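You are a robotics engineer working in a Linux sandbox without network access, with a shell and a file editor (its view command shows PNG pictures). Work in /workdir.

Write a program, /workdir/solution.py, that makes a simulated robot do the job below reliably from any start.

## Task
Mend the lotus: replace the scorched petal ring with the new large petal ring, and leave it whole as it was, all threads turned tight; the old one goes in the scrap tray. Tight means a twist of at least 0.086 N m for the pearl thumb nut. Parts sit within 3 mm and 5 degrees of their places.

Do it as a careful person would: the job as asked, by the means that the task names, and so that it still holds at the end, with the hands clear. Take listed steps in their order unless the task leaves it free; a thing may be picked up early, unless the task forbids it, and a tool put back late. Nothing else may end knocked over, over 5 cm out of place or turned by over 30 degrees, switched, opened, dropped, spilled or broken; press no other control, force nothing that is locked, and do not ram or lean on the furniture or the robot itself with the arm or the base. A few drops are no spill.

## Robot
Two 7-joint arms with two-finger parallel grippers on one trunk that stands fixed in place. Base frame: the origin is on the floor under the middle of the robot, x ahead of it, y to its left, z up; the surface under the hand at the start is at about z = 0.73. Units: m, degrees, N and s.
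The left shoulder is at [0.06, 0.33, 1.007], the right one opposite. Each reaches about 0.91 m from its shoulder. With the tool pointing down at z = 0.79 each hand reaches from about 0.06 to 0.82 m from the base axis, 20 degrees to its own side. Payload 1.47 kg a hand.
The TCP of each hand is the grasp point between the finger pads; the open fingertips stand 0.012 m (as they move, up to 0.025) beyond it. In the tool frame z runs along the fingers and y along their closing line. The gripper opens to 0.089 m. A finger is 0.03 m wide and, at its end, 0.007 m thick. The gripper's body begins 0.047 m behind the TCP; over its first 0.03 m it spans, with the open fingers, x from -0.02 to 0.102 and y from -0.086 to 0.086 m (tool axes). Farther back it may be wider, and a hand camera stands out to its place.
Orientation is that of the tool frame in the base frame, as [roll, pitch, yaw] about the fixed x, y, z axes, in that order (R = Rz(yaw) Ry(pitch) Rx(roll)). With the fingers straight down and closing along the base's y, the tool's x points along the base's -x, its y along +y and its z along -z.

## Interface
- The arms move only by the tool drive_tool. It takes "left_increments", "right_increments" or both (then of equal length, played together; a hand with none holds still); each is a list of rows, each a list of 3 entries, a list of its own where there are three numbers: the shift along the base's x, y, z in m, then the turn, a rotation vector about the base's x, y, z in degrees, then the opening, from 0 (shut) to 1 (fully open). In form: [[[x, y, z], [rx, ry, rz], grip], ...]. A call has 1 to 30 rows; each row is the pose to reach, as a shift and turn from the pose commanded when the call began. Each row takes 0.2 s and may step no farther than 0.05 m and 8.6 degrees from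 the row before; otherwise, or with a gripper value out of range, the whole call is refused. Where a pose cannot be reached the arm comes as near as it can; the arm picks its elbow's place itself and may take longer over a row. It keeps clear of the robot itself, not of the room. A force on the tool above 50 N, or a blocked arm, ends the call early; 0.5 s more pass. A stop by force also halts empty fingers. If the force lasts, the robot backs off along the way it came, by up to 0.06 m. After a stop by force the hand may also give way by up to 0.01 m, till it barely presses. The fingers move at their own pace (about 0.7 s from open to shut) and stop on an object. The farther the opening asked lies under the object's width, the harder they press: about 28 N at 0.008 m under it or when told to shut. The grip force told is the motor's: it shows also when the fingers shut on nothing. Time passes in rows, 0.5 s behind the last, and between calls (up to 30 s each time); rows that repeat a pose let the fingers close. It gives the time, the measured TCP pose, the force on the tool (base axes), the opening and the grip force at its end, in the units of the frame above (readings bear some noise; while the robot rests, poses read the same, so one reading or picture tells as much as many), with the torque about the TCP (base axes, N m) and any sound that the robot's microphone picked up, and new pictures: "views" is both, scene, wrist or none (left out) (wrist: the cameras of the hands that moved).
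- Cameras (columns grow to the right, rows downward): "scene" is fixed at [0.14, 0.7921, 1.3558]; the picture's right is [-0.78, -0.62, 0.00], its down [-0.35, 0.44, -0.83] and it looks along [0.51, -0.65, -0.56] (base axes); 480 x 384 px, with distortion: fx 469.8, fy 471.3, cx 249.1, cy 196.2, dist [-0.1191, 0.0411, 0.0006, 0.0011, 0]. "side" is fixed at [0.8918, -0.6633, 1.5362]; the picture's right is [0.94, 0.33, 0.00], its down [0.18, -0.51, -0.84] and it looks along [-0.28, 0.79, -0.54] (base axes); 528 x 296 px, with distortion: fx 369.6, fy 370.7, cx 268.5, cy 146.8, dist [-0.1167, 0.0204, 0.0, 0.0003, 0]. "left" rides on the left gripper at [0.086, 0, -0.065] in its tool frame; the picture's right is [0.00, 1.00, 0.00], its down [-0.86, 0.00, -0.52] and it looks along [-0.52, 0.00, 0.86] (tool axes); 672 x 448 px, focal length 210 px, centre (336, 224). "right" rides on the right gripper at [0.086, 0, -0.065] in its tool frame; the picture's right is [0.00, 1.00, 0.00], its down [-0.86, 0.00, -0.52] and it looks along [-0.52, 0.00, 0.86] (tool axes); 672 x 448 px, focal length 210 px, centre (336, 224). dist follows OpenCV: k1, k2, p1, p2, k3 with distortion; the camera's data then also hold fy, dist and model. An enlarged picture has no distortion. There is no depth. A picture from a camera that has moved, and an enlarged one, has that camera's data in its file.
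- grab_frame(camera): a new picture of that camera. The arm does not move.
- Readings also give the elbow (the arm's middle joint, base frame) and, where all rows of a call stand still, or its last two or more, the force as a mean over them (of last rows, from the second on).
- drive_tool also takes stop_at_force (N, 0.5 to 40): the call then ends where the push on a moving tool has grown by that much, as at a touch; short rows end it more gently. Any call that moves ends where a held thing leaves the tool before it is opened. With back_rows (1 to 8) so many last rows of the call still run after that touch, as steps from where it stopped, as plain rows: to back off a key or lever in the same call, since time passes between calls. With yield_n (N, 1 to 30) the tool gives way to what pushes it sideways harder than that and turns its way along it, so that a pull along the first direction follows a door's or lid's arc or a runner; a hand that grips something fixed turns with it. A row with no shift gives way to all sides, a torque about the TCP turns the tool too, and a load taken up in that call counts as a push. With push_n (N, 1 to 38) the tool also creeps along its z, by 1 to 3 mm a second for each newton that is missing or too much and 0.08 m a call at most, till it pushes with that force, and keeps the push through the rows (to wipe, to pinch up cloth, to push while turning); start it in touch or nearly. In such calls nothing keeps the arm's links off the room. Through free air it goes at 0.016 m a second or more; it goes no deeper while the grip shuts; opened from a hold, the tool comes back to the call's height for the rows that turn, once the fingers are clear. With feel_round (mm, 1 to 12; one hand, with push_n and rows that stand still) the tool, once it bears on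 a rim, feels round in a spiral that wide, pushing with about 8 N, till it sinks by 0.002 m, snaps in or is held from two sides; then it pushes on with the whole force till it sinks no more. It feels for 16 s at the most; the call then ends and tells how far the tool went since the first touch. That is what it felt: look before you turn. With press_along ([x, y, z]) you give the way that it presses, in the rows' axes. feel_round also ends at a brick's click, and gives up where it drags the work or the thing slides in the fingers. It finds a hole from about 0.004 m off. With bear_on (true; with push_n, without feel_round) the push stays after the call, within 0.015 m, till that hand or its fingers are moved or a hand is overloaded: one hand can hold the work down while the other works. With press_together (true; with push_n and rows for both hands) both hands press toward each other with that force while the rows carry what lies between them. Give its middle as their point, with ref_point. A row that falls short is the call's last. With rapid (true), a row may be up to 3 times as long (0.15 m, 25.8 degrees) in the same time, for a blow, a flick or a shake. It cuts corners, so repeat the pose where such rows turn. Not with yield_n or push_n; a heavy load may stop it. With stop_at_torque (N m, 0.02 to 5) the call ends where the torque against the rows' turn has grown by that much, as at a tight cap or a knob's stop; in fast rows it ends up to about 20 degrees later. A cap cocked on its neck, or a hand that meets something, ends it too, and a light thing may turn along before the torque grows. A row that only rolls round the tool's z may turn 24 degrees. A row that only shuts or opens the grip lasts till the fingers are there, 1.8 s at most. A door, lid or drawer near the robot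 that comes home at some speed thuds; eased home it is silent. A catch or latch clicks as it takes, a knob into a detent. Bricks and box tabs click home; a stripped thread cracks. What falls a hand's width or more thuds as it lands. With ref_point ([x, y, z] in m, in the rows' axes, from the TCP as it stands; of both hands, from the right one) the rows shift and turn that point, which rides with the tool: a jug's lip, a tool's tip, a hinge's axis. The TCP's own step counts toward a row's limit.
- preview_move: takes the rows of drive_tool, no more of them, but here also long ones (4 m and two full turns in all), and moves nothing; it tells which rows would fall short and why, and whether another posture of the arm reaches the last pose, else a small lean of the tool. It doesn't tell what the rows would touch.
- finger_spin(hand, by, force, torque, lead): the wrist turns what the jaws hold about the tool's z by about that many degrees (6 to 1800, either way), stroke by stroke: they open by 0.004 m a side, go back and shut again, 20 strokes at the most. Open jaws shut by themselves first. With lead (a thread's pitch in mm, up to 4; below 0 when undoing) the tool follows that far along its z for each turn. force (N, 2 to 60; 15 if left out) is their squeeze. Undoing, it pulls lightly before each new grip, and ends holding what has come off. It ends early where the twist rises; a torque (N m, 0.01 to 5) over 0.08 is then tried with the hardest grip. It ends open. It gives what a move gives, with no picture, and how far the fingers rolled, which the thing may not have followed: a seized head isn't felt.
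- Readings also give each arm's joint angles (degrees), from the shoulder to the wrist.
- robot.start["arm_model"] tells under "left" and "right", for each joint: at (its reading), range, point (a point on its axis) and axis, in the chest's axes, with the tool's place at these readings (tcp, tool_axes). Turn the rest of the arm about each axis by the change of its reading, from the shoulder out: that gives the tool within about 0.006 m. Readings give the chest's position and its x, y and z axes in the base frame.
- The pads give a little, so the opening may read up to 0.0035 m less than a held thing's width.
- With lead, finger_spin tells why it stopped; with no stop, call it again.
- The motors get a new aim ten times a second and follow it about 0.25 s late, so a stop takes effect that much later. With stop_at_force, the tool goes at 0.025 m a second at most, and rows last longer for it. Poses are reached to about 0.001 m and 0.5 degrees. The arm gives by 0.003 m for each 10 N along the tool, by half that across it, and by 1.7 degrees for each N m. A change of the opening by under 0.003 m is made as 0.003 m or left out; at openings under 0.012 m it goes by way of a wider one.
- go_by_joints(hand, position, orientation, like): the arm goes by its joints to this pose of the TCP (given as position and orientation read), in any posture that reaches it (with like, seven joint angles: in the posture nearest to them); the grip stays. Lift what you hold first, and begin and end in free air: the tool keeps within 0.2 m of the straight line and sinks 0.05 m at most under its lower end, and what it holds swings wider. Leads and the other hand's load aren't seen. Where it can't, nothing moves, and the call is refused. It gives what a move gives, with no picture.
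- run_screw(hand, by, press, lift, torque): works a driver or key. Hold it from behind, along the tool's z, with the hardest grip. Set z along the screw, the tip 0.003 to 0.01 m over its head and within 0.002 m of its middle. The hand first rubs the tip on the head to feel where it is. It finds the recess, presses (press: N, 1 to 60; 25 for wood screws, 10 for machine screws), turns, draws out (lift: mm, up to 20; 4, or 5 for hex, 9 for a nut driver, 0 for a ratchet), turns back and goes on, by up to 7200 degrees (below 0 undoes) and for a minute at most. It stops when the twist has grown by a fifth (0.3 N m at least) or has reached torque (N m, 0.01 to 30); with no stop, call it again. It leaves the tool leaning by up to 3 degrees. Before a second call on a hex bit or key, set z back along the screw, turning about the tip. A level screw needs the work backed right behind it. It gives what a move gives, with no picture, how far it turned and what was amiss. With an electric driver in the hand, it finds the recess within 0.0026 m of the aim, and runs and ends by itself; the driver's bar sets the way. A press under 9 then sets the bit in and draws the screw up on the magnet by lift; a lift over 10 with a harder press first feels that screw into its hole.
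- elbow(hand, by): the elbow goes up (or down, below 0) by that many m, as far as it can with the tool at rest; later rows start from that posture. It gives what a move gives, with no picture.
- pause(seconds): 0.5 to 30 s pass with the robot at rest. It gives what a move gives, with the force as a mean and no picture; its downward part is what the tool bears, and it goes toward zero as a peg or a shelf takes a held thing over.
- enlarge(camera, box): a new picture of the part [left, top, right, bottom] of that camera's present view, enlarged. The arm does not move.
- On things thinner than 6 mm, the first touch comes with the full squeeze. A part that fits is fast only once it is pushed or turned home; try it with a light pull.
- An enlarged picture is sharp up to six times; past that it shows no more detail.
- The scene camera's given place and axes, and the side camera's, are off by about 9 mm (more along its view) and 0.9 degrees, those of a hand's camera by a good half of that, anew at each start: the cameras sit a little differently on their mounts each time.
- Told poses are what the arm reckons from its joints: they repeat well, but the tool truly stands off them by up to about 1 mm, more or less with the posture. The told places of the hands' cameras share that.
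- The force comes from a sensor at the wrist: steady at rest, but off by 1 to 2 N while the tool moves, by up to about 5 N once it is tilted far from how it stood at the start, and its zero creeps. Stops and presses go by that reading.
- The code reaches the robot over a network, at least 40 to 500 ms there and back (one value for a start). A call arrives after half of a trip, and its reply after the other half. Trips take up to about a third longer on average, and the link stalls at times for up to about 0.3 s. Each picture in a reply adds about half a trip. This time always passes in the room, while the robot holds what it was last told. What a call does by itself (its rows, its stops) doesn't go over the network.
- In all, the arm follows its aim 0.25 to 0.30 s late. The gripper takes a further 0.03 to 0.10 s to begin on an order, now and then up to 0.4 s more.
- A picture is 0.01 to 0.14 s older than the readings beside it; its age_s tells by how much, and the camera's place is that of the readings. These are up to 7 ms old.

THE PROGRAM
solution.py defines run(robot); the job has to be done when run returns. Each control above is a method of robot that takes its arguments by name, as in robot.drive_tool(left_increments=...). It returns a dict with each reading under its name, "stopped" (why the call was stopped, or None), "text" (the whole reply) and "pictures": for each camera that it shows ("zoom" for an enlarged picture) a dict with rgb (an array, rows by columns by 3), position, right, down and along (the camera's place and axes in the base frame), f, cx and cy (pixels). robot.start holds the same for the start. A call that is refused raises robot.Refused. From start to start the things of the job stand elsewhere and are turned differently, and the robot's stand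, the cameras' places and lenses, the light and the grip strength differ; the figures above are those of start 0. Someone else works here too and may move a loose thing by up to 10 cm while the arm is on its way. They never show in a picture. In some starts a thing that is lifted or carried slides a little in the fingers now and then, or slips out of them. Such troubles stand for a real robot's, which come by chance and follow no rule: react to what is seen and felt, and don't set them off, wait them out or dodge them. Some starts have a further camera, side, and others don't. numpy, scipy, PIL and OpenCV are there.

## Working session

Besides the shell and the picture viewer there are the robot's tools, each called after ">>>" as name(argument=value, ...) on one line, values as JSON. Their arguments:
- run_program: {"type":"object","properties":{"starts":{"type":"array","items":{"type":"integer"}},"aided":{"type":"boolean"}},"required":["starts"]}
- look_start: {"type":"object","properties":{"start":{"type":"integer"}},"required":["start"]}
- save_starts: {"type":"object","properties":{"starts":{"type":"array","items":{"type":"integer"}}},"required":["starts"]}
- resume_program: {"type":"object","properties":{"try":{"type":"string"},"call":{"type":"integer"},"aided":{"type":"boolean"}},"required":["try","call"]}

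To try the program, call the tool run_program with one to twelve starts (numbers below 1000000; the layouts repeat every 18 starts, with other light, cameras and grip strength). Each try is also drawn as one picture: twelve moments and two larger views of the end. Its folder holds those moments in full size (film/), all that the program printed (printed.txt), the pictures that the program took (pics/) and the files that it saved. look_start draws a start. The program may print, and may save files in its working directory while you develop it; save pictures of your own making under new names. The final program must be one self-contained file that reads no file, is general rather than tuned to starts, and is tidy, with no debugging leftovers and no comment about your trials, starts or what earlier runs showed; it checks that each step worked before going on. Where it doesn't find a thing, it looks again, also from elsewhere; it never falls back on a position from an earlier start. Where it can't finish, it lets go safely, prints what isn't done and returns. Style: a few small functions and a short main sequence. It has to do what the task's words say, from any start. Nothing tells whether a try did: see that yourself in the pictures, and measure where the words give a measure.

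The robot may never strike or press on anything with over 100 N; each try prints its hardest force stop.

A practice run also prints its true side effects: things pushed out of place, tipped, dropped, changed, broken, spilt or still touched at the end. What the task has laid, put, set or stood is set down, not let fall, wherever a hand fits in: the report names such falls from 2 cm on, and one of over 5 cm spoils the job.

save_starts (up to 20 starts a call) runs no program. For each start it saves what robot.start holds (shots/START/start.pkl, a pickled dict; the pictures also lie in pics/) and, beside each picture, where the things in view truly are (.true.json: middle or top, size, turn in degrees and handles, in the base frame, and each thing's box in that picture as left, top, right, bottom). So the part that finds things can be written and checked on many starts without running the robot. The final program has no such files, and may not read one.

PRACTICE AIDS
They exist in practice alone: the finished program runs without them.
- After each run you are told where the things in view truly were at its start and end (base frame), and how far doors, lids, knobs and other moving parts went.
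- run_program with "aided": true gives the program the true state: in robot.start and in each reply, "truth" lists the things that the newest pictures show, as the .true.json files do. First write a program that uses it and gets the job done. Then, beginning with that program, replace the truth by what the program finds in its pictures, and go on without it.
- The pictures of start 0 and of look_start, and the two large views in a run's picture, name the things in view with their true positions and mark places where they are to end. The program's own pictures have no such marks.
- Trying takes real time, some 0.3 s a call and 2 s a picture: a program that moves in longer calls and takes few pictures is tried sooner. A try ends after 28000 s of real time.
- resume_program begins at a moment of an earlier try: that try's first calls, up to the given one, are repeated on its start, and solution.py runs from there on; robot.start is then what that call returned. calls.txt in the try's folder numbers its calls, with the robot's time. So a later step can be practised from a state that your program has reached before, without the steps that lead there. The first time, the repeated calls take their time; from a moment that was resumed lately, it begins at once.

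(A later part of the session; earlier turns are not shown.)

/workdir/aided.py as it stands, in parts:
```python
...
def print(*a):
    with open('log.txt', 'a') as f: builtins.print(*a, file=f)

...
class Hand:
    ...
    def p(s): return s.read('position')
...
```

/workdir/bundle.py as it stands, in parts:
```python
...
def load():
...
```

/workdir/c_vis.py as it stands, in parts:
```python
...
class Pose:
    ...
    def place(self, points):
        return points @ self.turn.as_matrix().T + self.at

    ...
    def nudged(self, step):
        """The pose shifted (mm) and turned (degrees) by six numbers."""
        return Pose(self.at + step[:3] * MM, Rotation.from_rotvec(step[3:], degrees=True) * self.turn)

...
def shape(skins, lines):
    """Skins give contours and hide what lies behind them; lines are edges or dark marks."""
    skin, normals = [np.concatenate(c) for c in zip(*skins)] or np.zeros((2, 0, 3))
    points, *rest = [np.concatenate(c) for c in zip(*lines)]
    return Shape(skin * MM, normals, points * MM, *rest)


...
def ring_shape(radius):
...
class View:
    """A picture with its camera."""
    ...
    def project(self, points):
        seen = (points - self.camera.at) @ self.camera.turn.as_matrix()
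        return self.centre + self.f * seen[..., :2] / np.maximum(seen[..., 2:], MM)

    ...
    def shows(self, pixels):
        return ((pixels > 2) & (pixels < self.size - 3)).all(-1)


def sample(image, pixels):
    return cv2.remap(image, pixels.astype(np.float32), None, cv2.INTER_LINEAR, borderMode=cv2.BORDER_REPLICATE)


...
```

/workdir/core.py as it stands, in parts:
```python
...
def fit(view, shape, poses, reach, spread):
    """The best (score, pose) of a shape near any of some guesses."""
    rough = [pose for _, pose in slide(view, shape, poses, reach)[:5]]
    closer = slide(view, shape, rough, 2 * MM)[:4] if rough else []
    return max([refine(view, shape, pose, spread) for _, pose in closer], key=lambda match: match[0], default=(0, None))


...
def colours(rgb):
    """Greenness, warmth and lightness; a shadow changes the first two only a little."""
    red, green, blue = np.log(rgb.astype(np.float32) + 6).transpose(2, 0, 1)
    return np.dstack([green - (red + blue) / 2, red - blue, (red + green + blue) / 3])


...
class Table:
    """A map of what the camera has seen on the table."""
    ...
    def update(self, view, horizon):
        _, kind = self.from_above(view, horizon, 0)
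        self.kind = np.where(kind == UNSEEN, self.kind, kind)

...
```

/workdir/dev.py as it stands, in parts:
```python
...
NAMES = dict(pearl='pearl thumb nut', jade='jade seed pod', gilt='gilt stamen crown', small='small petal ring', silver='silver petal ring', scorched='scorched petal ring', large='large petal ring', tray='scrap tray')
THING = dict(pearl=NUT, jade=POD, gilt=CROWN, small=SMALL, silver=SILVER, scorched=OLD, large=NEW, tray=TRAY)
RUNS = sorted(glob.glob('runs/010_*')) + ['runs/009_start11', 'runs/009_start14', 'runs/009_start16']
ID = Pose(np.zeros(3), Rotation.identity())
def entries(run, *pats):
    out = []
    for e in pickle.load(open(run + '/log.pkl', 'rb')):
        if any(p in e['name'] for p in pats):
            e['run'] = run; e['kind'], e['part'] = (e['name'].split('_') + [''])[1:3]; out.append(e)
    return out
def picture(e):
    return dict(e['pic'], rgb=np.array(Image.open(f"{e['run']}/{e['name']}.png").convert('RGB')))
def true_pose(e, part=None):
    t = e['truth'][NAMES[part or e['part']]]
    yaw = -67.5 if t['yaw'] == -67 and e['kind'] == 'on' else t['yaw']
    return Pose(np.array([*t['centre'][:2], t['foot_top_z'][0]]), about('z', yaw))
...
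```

```bash
cd /workdir && cat > k4.py <<'E'
from dev import *
C={k:ID.nudged(v) for k,v in pickle.load(open('C.pkl','rb')).items()}
for R in (28.7,28.85,29.0):
    S=ring_shape(R); o=[]
    for run in RUNS:
        for e in entries(run,'seat_large','hover_large','near_large'):
            if e['truth'][NAMES['large']]['tilt']>3 or 'start11' in run: continue
            v=View(picture(e),C[run,'high']); p0=true_pose(e); sc,p=fit(v,S,[p0],.004,[2,2,2,2,2,3]); o.append([sc*10,*(p.at-p0.at)*1000])
    print(R,np.round(np.median(o,0),2))
out={}
for run in RUNS:
    T=Table(.73); e=entries(run,'survey_full')[0]; T.update(View(picture(e),C[run,'high']),250)
    for e in entries(run,'on_','put_','view_','hover_'):
        if e['truth'][NAMES[e['part']]]['tilt']>3 or e['part']=='tray' or 'start11' in run: continue
        v=View(picture(e),C[run,'high']); p=true_pose(e); th=THING[e['part']]
        px=v.project(p.place(th.shape.skin[::20]))
        if v.shows(px).mean()<1: continue
        out.setdefault(e['part'],[]).append(sample(colours(v.rgb),px[None]).mean((0,1))-T.colour)
for n,a in out.items(): print(n,len(a),np.round(np.percentile(a,[0,50,100],axis=0).T,2).tolist())
E
export OMP_NUM_THREADS=1 OPENBLAS_NUM_THREADS=1; python k4.py; sed -n 1,12p runs/010_start2/calls.txt | cut -c1-200; cat runs/010_start2/log.txt | cut -c1-260 | tail -32
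```

```text
28.7 [ 6.69 -0.54 -0.32  0.9 ]
28.85 [ 6.71 -0.23 -0.18  0.32]
29.0 [ 6.61  0.02 -0.05 -0.29]
pearl 49 [[-0.04, 0.01, 0.06], [0.36, 0.49, 0.63], [-0.69, -0.02, 0.5]]
jade 51 [[0.14, 0.19, 0.23], [-0.03, 0.08, 0.21], [-0.68, -0.27, 0.26]]
gilt 53 [[0.09, 0.16, 0.24], [0.74, 1.14, 1.4], [-0.71, -0.48, 0.01]]
small 56 [[-0.24, -0.21, -0.17], [1.05, 1.22, 1.31], [-0.88, -0.67, -0.36]]
silver 56 [[-0.13, -0.12, -0.1], [0.06, 0.14, 0.19], [-0.28, 0.02, 0.28]]
scorched 28 [[-0.18, -0.17, -0.16], [0.12, 0.19, 0.3], [-1.4, -0.99, -0.68]]
large 30 [[-0.22, -0.2, -0.16], [1.05, 1.14, 1.21], [-0.78, -0.47, -0.16]]
1 3.1 s drive_tool
2 5.0 s go_by_joints
3 5.1 s grab_frame
4 5.5 s enlarge
5 8.1 s drive_tool
6 8.2 s enlarge
7 11.2 s drive_tool
8 11.2 s grab_frame
9 11.7 s enlarge
10 15.1 s drive_tool
11 16.3 s drive_tool
12 16.4 s enlarge
   hover gilt [0.649 0.08  0.853] -67.0 0 ('inhand', [-0.3, -0.1, 27.5], 285, 0.0279)
hover t=314.4 [0.6486 0.0801 0.8895] [-179.8 0.1 -171.8] [0.2 -0.1 0.1] 0.0279 24.9 [0.0006 0.0001 0.0001]
   lower 15.2:[ 0.  0. -0.4] 14.1:[ 0.1 0. -0.2] 11.9:[ 0.1 0. -0.3] 9.4:[ 0.4 -0.3 0. ] 7.3:[0.3 0. 0.3] 6.3:[ 0.2 -0.2 0.3] 3.8:[-0.1 -0.7 -0.1] 2.0:[-0.3 -0.4 0. ] 0.7:[ 0.2 -0.2 0. ] shift [0. 0.]
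seat t=326.5 [0.6481 0.0802 0.8499] [-179.8 0.1 -171.8] [0.6 -0.3 0.5] 0.0279 25.4 STOP stopped in row 6 (left hand): the force on the tool changed by as much as was asked; the commanded pose now li 0.0005
   seated gilt [0.648 0.08  0.813] -67.0 0 
   view jade [0.488 0.05  0.73 ] -108.0 0 
   best 33 0.2 [ 0.  0. -1.]
grip jade t=339.0 [0.488 0.0498 0.7662] [179.8 0.0 179.9] [0.5 -0.1 0.3] 0.0201 27.7
   lift jade [0.488 0.05  0.742] -107.0 0 ('inhand', [-0.4, -0.3, 27.0], 253, 0.0201)
   best 41 0.6 [ 0.  0. -1.]
   hover jade [0.649 0.08  0.852] -89.0 1 ('inhand', [-0.5, -0.2, 27.5], 253, 0.0201)
hover t=343.9 [0.6484 0.0802 0.8885] [-179.6 0.1 -162.1] [0.2 -0.2 -0.2] 0.0201 28.1 [ 0.0004  0.0002 -0.0003]
   lower 15.3:[0.4 0. 0.1] 13.6:[ 0.3 -0.3 -0.1] 11.3:[ 0.2 -0.1 0.1] 9.1:[0.3 0.1 0. ] 6.8:[ 0. -0.1 0. ] 5.5:[-0.2 -0.1 -0.2] 4.1:[-0.8 0.1 1.4] 0.8:[ 0.2 -0.4 0. ] 0.0:[ 0.5 -0.4 -0.2] shift [-0.1  0. ]
seat t=354.8 [0.648 0.0799 0.8583] [-179.6 0.1 -162.1] [0.7 -0.2 0.1] 0.0201 27.8 STOP stopped in row 5 (left hand): the force on the tool changed by as much as was asked; the commanded pose now li 0.0005
   seated jade [0.649 0.08  0.822] -89.0 0 
   view pearl [0.518 0.12  0.73 ] -137.0 0 
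   best 38 0.3 [ 0.  0. -1.]
grip pearl t=366.3 [0.518 0.1198 0.7575] [179.7 0.0 -166.9] [0.1 0.0 -0.1] 0.0189 19.9
   lift pearl [0.518 0.12  0.742] -137.0 0 ('inhand', [-0.5, -0.4, 16.4], 210, 0.0189)
   best 23 1.2 [ 0.  0. -1.]
   hover pearl [0.649 0.08  0.853] -150.0 0 ('inhand', [-0.8, -0.1, 16.9], 210, 0.0189)
hover t=371.0 [0.6482 0.0801 0.8809] [-179.9 -0.1 179.9] [0.5 -0.1 -0.1] 0.0189 19.4 [0.0002 0.0001 0.0001]
nut down t=382.1 [0.6477 0.0819 0.8731] [180.0 -0.2 120.0] [0.6 1.5 1.9] 0.0183 27.9 0.0053
first t=385.4 [0.6466 0.0802 0.8724] [-179.7 -0.2 179.9] [-2.8 -0.3 3.2] 0.0183 27.9
   pull True 1.2:[-2.9 -0.5  2.2] 1.2:[-2.3 -1.4 -1.7] 1.2:[-2.  -2.  -3.9] 0.0183
turn t=398.1 [0.6477 0.0801 0.8709] [-179.8 0.3 179.6] [3.8 -2.0 -0.4] 0.0183 28.3
turn t=407.5 [0.648 0.0799 0.8695] [-179.8 0.3 179.8] [3.8 -1.9 -0.2] 0.0183 27.7
turn t=416.1 [0.6475 0.0801 0.8685] [-179.8 -0.2 179.7] [1.3 -1.6 -0.3] 0.0183 23.7
turn t=425.9 [0.6472 0.0802 0.8677] [-179.7 -0.1 -179.9] [-0.2 -1.8 -0.4] 0.0183 27.7
turn t=436.0 [0.6473 0.0802 0.8679] [-179.6 0.1 179.7] [2.2 -2.5 0.6] 0.0183 28.5
spin t=469.3 [0.6485 0.0798 0.8663] [-179.7 -0.6 -115.9] [-0.3 -0.3 -0.5] 0.0285 0.1 STOP the twist at the wrist rose to the torque asked for ['fingers rolled: 319.0']
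END [('large', 90.0, 0, np.float64(0.786)), ('silver', -67.0, 0, np.float64(0.795)), ('small', -91.0, 0, np.float64(0.804)), ('gilt', -67.0, 0, np.float64(0.813)), ('jade', -89.0, 0, np.float64(0.822)), ('pearl', 140.0, 0, np.float64(0.84))]
```

```bash
cd /workdir && ls && cat c_vis.py
```

```text
C.pkl
M.pkl
aided.py
bundle.pkl
bundle.py
c0.py
c_map.py
c_vis.py
core.py
dev.py
f0.py
f1.py
k0.py
k1.pkl
k1.py
k2.py
k3.py
k4.py
kin.py
lib.py
m0.py
m1.py
m2.py
models.py
mont.py
mounts0.pkl
pics
runs
shots
solution.py
start0
summ.py
t1.py
t2.py
v
vis.py
"""Mend the lotus: swap its scorched petal ring for the new one, with the left hand and its camera."""
from collections import namedtuple
from dataclasses import dataclass
from itertools import product

import cv2
import numpy as np
from scipy.interpolate import PchipInterpolator
from scipy.spatial.transform import Rotation

MM = 0.001
UP = np.array([0.0, 0.0, 1.0])


class Unfinished(Exception):
    """A step could not be done."""


# ---------------------------------------------------------------- geometry

@dataclass(frozen=True, eq=False)
class Pose:
    at: np.ndarray
    turn: Rotation

    def __mul__(self, other):
        return Pose(self.place(other.at), self.turn * other.turn)

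    def inv(self):
        return Pose(-self.turn.inv().apply(self.at), self.turn.inv())

    def place(self, points):
        return points @ self.turn.as_matrix().T + self.at

    def shifted(self, by):
        return Pose(self.at + by, self.turn)

    def nudged(self, step):
        """The pose shifted (mm) and turned (degrees) by six numbers."""
        return Pose(self.at + step[:3] * MM, Rotation.from_rotvec(step[3:], degrees=True) * self.turn)

    @property
    def tilt(self):
        return np.degrees(np.arccos(np.clip(self.turn.apply(UP)[2], -1, 1)))

    @property
    def yaw(self):
        x, y, _ = self.turn.apply([0, 1, 0])
        return np.degrees(np.arctan2(-x, y))


def about(axis, degrees):
    return Rotation.from_euler(axis, degrees, degrees=True)


def unit(vectors):
    return vectors / (np.linalg.norm(vectors, axis=-1, keepdims=True) + 1e-12)


def apart(a, b):
    """The level distance between points."""
    return np.linalg.norm(a[..., :2] - b[..., :2], axis=-1)


def wrapped(angle, period):
    return (angle + period / 2) % period - period / 2


# ---------------------------------------------------------------- shapes (mm, from the middle of the foot)

Shape = namedtuple('Shape', 'skin normals lines tangents facing dark')


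def polar(r, angle, h):
    r, angle, h = np.broadcast_arrays(r, np.radians(angle), h)
    return np.stack([r * np.cos(angle), r * np.sin(angle), h], -1)


def resample(points, step):
    points = np.array(points, float)
    way = np.r_[0, np.cumsum(np.linalg.norm(np.diff(points, axis=0), axis=1))]
    count = max(2, round(way[-1] / step))
    return np.stack([np.interp((np.arange(count) + 0.5) / count * way[-1], way, c) for c in points.T], -1)


def surface(grid):
    normals = unit(np.cross(np.gradient(grid, axis=1), np.gradient(grid, axis=0)))
    return grid.reshape(-1, 3), normals.reshape(-1, 3)


def lathe(profile, step=0.45, centre=0.0):
    r, h = resample(profile, step).T[:, :, None]
    return surface(polar(r, np.linspace(0, 360, int(2 * np.pi * r.max() / step)), h) + centre)


def ball(radius, centre):
    return lathe(polar(radius, np.linspace(-60, 88, 20), 0)[:, :2], 0.3, centre)


def line(points, facing=0.0, dark=False):
    return points, unit(np.gradient(points, axis=0)), np.broadcast_to(facing, points.shape), np.full(len(points), dark)


def edge(points, step=0.5):
    return line(resample(points, step))


def circle(r, h, centre=0.0):
    return edge(polar(r, np.arange(0, 361, 3), h) + centre)


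def shape(skins, lines):
    """Skins give contours and hide what lies behind them; lines are edges or dark marks."""
    skin, normals = [np.concatenate(c) for c in zip(*skins)] or np.zeros((2, 0, 3))
    points, *rest = [np.concatenate(c) for c in zip(*lines)]
    return Shape(skin * MM, normals, points * MM, *rest)


def hub():
    return ([lathe([(3.3, 0), (7.6, 0), (7.6, 9), (4.3, 9), (3.3, 8.2), (3.3, 0)])],
            [circle(r, h) for r in (7.6, 4.3) for h in (0, 9)])


def ring_shape(radius):
    skins, lines = hub()
    flare = PchipInterpolator([0.9, 1.5, 3.5, 6.5, 10, 14, 19], [0, 0.177, 0.482, 0.714, 0.883, 0.973, 1])

    def wall(angle, across, h, inset=0.0):
        slope = flare(h, 1) * (radius - 7.5)
        outward = unit(polar(1, angle + 22.5 * across, -slope))
        r = 7.5 + (radius - 7.5) * flare(h) * (1 - 0.055 * across ** 2)
        return polar(r, angle + 22.5 * across, h) - inset * outward, outward

    across, along = np.linspace(-1, 1, int(radius * 1.8) | 1), np.linspace(0, 1, int(radius * 2.8)) ** 1.5
    rim = np.interp(abs(across), [0, 0.25, 0.5, 0.75, 1], [19.5, 17.75, 16.55, 14.95, 12.55])
    for angle in range(0, 360, 45):
        skins.append(surface(wall(angle, across, 0.9 + (rim - 0.9) * along[:, None])[0]))
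        lines.append(line(wall(angle, across, rim)[0]))
        for side, (inset, sign) in product((-1, 0, 1), ((0, 1), (0.7, -1))):
            h = 1.3 + (15.3 if side else 16.1) * along[::2]
            vein, outward = wall(angle, side * np.interp(h, [0, 12, 17], [0.544, 0.53, 0.272]), h, inset)
            lines.append(line(vein, sign * outward, dark=True))
    return shape(skins, lines)


def crown_shape():
    skins, lines = hub()
    path = resample([(7.3, 0, 1.2), (9.5, 0, 2.25), (12.25, 0, 5.8), (13.65, 0, 16.3)], 0.5)
    outward = np.cross([0, 1, 0], unit(np.gradient(path, axis=0)))
    turn = np.linspace(0, 2 * np.pi, 13)[:, None]
    rib = path[:, None] + 0.76 * (outward[:, None] * np.cos(turn) + np.sin(turn) * [0, 1, 0])
    for angle in range(0, 360, 15):
        skins += [surface(rib @ about('z', angle).as_matrix().T), ball(1.36, polar(13.65, angle, 17.3))]
    return shape(skins, lines)


def pod_shape():
    profile = [(3.45, 0), (8.25, 0), (8.25, 7.8), (10.35, 7.8), (10.35, 18), (3.45, 18), (3.45, 0)]
    seeds = [circle(1.04, 18, polar(8.95, angle, 0)) for angle in range(0, 360, 36)]
    return shape([lathe(profile)], [circle(*corner) for corner in profile[:-1]] + seeds)


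def nut_shape():
    profile = [(2.6, 0), (6.95, 0), (6.95, 3.2), (9.3, 3.2), (9.3, 12.65), (4, 12.65)]
    return shape([lathe(profile), ball(6.26, UP * 16.2)], [circle(*profile[k]) for k in (1, 3, 4)])


def tray_shape():
    angles = np.arange(0.5, 362, 3)
    corners = polar(40.5 * np.sqrt(2), angles // 90 * 90 + 45, 0)
    return shape([], [edge(corners + polar(r, angles, 23), 1.5) for r in (12, 8)])


def fingers_shape(opening):
    """The straight edges of both fingers in the tool's frame."""
    edges = np.array([
        [(11.5, 0.4, 22.8), (-11.5, 0.4, 22.8)], [(11, 0.4, -15.05), (-11, 0.4, -15.05)],
        [(14.9, 0.4, 20), (14.9, 0.4, -11)], [(-14.9, 0.4, 20), (-14.9, 0.4, -11)],
        [(15, 7.88, 21), (15, 7.88, 7)], [(14.7, 3.3, 23.35), (14.7, 7.3, 23.35)], [(8, 14.5, 8), (8, 14.5, -8)]])
    return shape([], [edge((ends + [0, opening / MM / 2, 0]) * [1, side, 1]) for ends in edges for side in (-1, 1)])


@dataclass(frozen=True, eq=False)
class Thing:
    name: str
    shape: Shape
    radius: float
    period: float           # it looks the same after this turn
    colour: tuple           # greenness, warmth and lightness beside the table's
    seat: float = 0.0       # height of its foot on the stem, from the tight nut's foot
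    width: float = 0.0      # between the fingers
    bite: float = 0.0       # height of the fingertips over its foot
    belt: float = 0.0       # height of its widest band
    flat: float = 0.0       # turn of the hand that gives each finger two petals


GOLD, COPPER = (0.17, 1.0, -0.4), (-0.18, 1.15, -0.45)
NUT = Thing('pearl thumb nut', nut_shape(), 0.0095, 360, (0.05, 0.6, 0.1), 0.0, 0.0186, 0.0025, 0.008)
POD = Thing('seed pod', pod_shape(), 0.0104, 36, (0.25, 0.03, -0.2), -0.018, 0.020, 0.0105, 0.013)
CROWN = Thing('stamen crown', crown_shape(), 0.015, 15, GOLD, -0.027, 0.0283, 0.0115, 0.013)
SMALL = Thing('small petal ring', ring_shape(18.75), 0.019, 45, COPPER, -0.036, 0.0352, 0.0115, 0.016, 22.5)
SILVER = Thing('silver petal ring', ring_shape(23.85), 0.024, 45, (-0.13, 0.1, 0.2), -0.045, 0.0448, 0.0115, 0.016, 22.5)
NEW = Thing('new petal ring', ring_shape(28.7), 0.029, 45, COPPER, -0.054, 0.0544, 0.008, 0.016, 22.5)
OLD = Thing('scorched petal ring', NEW.shape, 0.029, 45, (-0.17, 0.17, -1.15), -0.054, 0.0544, 0.008, 0.016, 22.5)
TRAY = Thing('scrap tray', tray_shape(), 0.055, 90, (-0.13, 0.12, 0.1))


# ---------------------------------------------------------------- fitting shapes to pictures

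class View:
    """A picture with its camera."""

    def __init__(self, picture, correction):
        self.rgb, self.f = picture['rgb'], picture['f']
        self.size = np.array(self.rgb.shape[1::-1])
        self.centre = np.array([picture['cx'], picture['cy']]) - 0.5
        axes = np.array([picture['right'], picture['down'], picture['along']]).T
        self.camera = Pose(np.array(picture['position'], float), Rotation.from_matrix(axes)) * correction
        self.tone = cv2.GaussianBlur(np.sqrt(self.rgb.astype(np.float32) + 4), (0, 0), 1.0)

    def project(self, points):
        seen = (points - self.camera.at) @ self.camera.turn.as_matrix()
        return self.centre + self.f * seen[..., :2] / np.maximum(seen[..., 2:], MM)

    def scale(self, point):
        """Pixels to the millimetre at a point."""
        return self.f * MM / max(0.03, self.camera.inv().place(point)[2])

    def meet(self, pixel, height):
        ray = self.camera.turn.apply(np.r_[(pixel - self.centre) / self.f, 1])
        return self.camera.at + ray * (height - self.camera.at[2]) / ray[2]

    def shows(self, pixels):
        return ((pixels > 2) & (pixels < self.size - 3)).all(-1)


def sample(image, pixels):
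    return cv2.remap(image, pixels.astype(np.float32), None, cv2.INTER_LINEAR, borderMode=cv2.BORDER_REPLICATE)


def unhidden(eye, points, skin):
    """Which points the skin leaves in sight, by a coarse depth picture."""
    if not len(skin):
        return np.ones(len(points), bool)
    rays = np.r_[points, skin] - eye
    depth = np.linalg.norm(rays, axis=1)
    sideways = np.linalg.svd(eye[None])[2][1:]
    cells = (rays @ sideways.T * (np.linalg.norm(eye) / depth / (0.6 * MM))[:, None] // 1).astype(int)
    cells -= cells.min(0) - 3
    nearest = np.full(cells.max(0) + 4, 9, np.float32)
    np.minimum.at(nearest, tuple(cells[len(points):].T), depth[len(points):].astype(np.float32))
    nearest = cv2.dilate(cv2.erode(nearest, np.ones((3, 3))), np.ones((5, 5)))
    return depth[:len(points)] < nearest[tuple(cells[:len(points)].T)] + 1.2 * MM


def outline(view, shape, pose):
    """What a view shows of a shape: points on it, their pixels, the normals there, and which are dark marks."""
    eye = pose.inv().place(view.camera.at)
    slant = np.einsum('ij,ij->i', unit(eye - shape.skin), shape.normals)
    limb = np.flatnonzero(slant[:-1] * slant[1:] < 0)
    limb += abs(slant[limb + 1]) < abs(slant[limb])
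    limb = limb[abs(slant[limb]) < 0.3]
    front = np.sum(unit(eye - shape.lines) * shape.facing, 1) >= 0.2 * shape.dark
    points = np.r_[shape.skin[limb], shape.lines[front]]
    tangents = np.r_[unit(np.cross(eye - shape.skin[limb], shape.normals[limb])), shape.tangents[front]]
    dark = np.r_[np.zeros(len(limb), bool), shape.dark[front]]
    keep = unhidden(eye, points, shape.skin)
    pixels = view.project(pose.place(points[keep]))
    along = unit(view.project(pose.place(points[keep] + tangents[keep] * 0.1 * MM)) - pixels)
    return points[keep], pixels, along[:, ::-1] * [-1, 1], dark[keep]


def grain(view, shrink, faint):
    """The direction of the picture's edges as a doubled angle, weighted by how clear they are."""
    tone = cv2.resize(view.tone, None, fx=shrink, fy=shrink, interpolation=cv2.INTER_AREA)
    gx, gy = cv2.Scharr(tone, -1, 1, 0) / 32, cv2.Scharr(tone, -1, 0, 1) / 32
    xx, yy, xy = (cv2.GaussianBlur(a.sum(2), (0, 0), 0.7) for a in (gx * gx, gy * gy, gx * gy))
    return np.dstack([xx - yy, 2 * xy]) / (xx + yy + faint)[..., None]


def slide(view, shape, poses, reach, cell=0.5, faint=0.03):
    """Slide each pose over the picture to where its outline lies best; give (score, pose), best first."""
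    scale = view.scale(poses[0].at)
    shrink = min(1.0, 1 / (scale * cell))
    n = int(reach / MM * scale * shrink) + 1
    field = np.pad(grain(view, shrink, faint), [(2 * n, 2 * n), (2 * n, 2 * n), (0, 0)])
    found = []
    for pose in poses:
        _, pixels, normals, _ = outline(view, shape, pose)
        cells = np.round((pixels + 0.5) * shrink - 0.5).astype(int) + n
        inside = ((cells >= 0) & (cells < np.array(field.shape[1::-1]) - 2 * n)).all(1)
        if inside.mean() > 0.5:
            low, high = cells[inside].min(0), cells[inside].max(0) + 1
            x, y = normals[inside].T
            stamp = np.zeros((*(high - low)[::-1], 2), np.float32)
            np.add.at(stamp, tuple((cells[inside] - low).T[::-1]), np.c_[x * x - y * y, 2 * x * y] / len(cells))
            window = field[low[1]:high[1] + 2 * n, low[0]:high[0] + 2 * n]
            _, score, _, spot = cv2.minMaxLoc(cv2.matchTemplate(window, stamp, cv2.TM_CCORR))
            at = view.meet(view.project(pose.at) + (np.array(spot) - n) / shrink, pose.at[2])
            found.append((score, Pose(at, pose.turn)))
    return sorted(found, key=lambda match: -match[0])


def nearest_edges(view, pixels, normals, dark, reach):
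    """How far along its normal the next clear edge or dark mark lies from each pixel, and how clear it is."""
    steps = np.arange(-reach - 2, reach + 2.1, 0.5)
    cut = sample(view.tone, pixels[:, None] + normals[:, None] * steps[:, None])
    slope = np.linalg.norm(cut[:, 5:-3] - cut[:, 3:-5], axis=2)
    dip = np.maximum(0, (cut[:, 8:] + cut[:, :-8] - 2 * cut[:, 4:-4]).mean(2))
    clear, steps = np.where(dark[:, None], dip / 2, slope), steps[4:-4]
    peaks = clear[:, 1:-1] * (clear[:, 1:-1] >= np.maximum(clear[:, 2:], clear[:, :-2]))
    rows, k = np.arange(len(pixels)), np.argmax(np.sqrt(peaks) * np.exp(-(steps[1:-1] / reach) ** 2), 1)
    a, b, c = (clear[rows, k + d] for d in range(3))
    offset = steps[k + 1] + np.clip(0.25 * (a - c) / (a - 2 * b + c - 1e-9), -0.25, 0.25)
    return offset, view.shows(pixels) * peaks[rows, k] ** 2 / (peaks[rows, k] ** 2 + 0.03)


def refine(view, shape, pose, spread):
    """Pull a pose onto the edges; spread says how far (mm, degrees) it may be off. Gives (score, pose)."""
    step, prior = np.zeros(6), 1 / np.square(spread)
    scale = view.scale(pose.at)
    for reach in (1.2, 1.0, 0.8, 0.6, 0.45, 0.3, 0.3):
        points, pixels, normals, dark = outline(view, shape, pose.nudged(step))
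        gaps, clear = nearest_edges(view, pixels, normals, dark, max(2, round(reach * scale)))
        shifts = [view.project(pose.nudged(step + 0.1 * way).place(points)) - pixels for way in np.eye(6)]
        effect, gaps, change = np.sum(np.array(shifts) * normals, 2).T * 10 / scale, gaps / scale, np.zeros(6)
        for _ in range(4):
            weighted = effect.T * 10 * clear / (1 + ((gaps - effect @ change) / (reach / 3)) ** 2) ** 2
            change = np.linalg.solve(weighted @ effect + np.diag(prior), weighted @ gaps - prior * step)
        step += change
    return np.mean(clear * np.exp(-((gaps - effect @ change) / 0.17) ** 2)), pose.nudged(step)


def fit(view, shape, poses, reach, spread):
    """The best (score, pose) of a shape near any of some guesses."""
    rough = [pose for _, pose in slide(view, shape, poses, reach)[:5]]
    closer = slide(view, shape, rough, 2 * MM)[:4] if rough else []
    return max([refine(view, shape, pose, spread) for _, pose in closer], key=lambda match: match[0], default=(0, None))


def resting(thing, at, turn):
    """The pose of a thing that rests, turned so, on a level surface with its middle over a point."""
    middle = turn.apply(UP * 0.01) * [1, 1, 0]
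    return Pose(at - middle - UP * min(turn.apply(thing.shape.skin)[:, 2], default=0), turn)


def standing(thing, tilt=0):
    """The turns that an upright or upturned thing may have."""
    step = min(10, 0.08 / thing.radius + 1) if thing.period < 360 else 360
    return [about('z', yaw) * about('y', tilt) for yaw in np.arange(0, thing.period, step)]


def toppled(thing):
    """The turns that a fallen part may have."""
    if thing.flat:
        return standing(thing, 180)
    rolls = (0, 5, 10) if thing is CROWN else (0,)
    return standing(thing, 180) + [about('z', yaw) * about('y', tilt) * about('z', roll)
                                   for yaw in range(0, 360, 8) for tilt in (80, 92, 106, 122) for roll in rolls]
```

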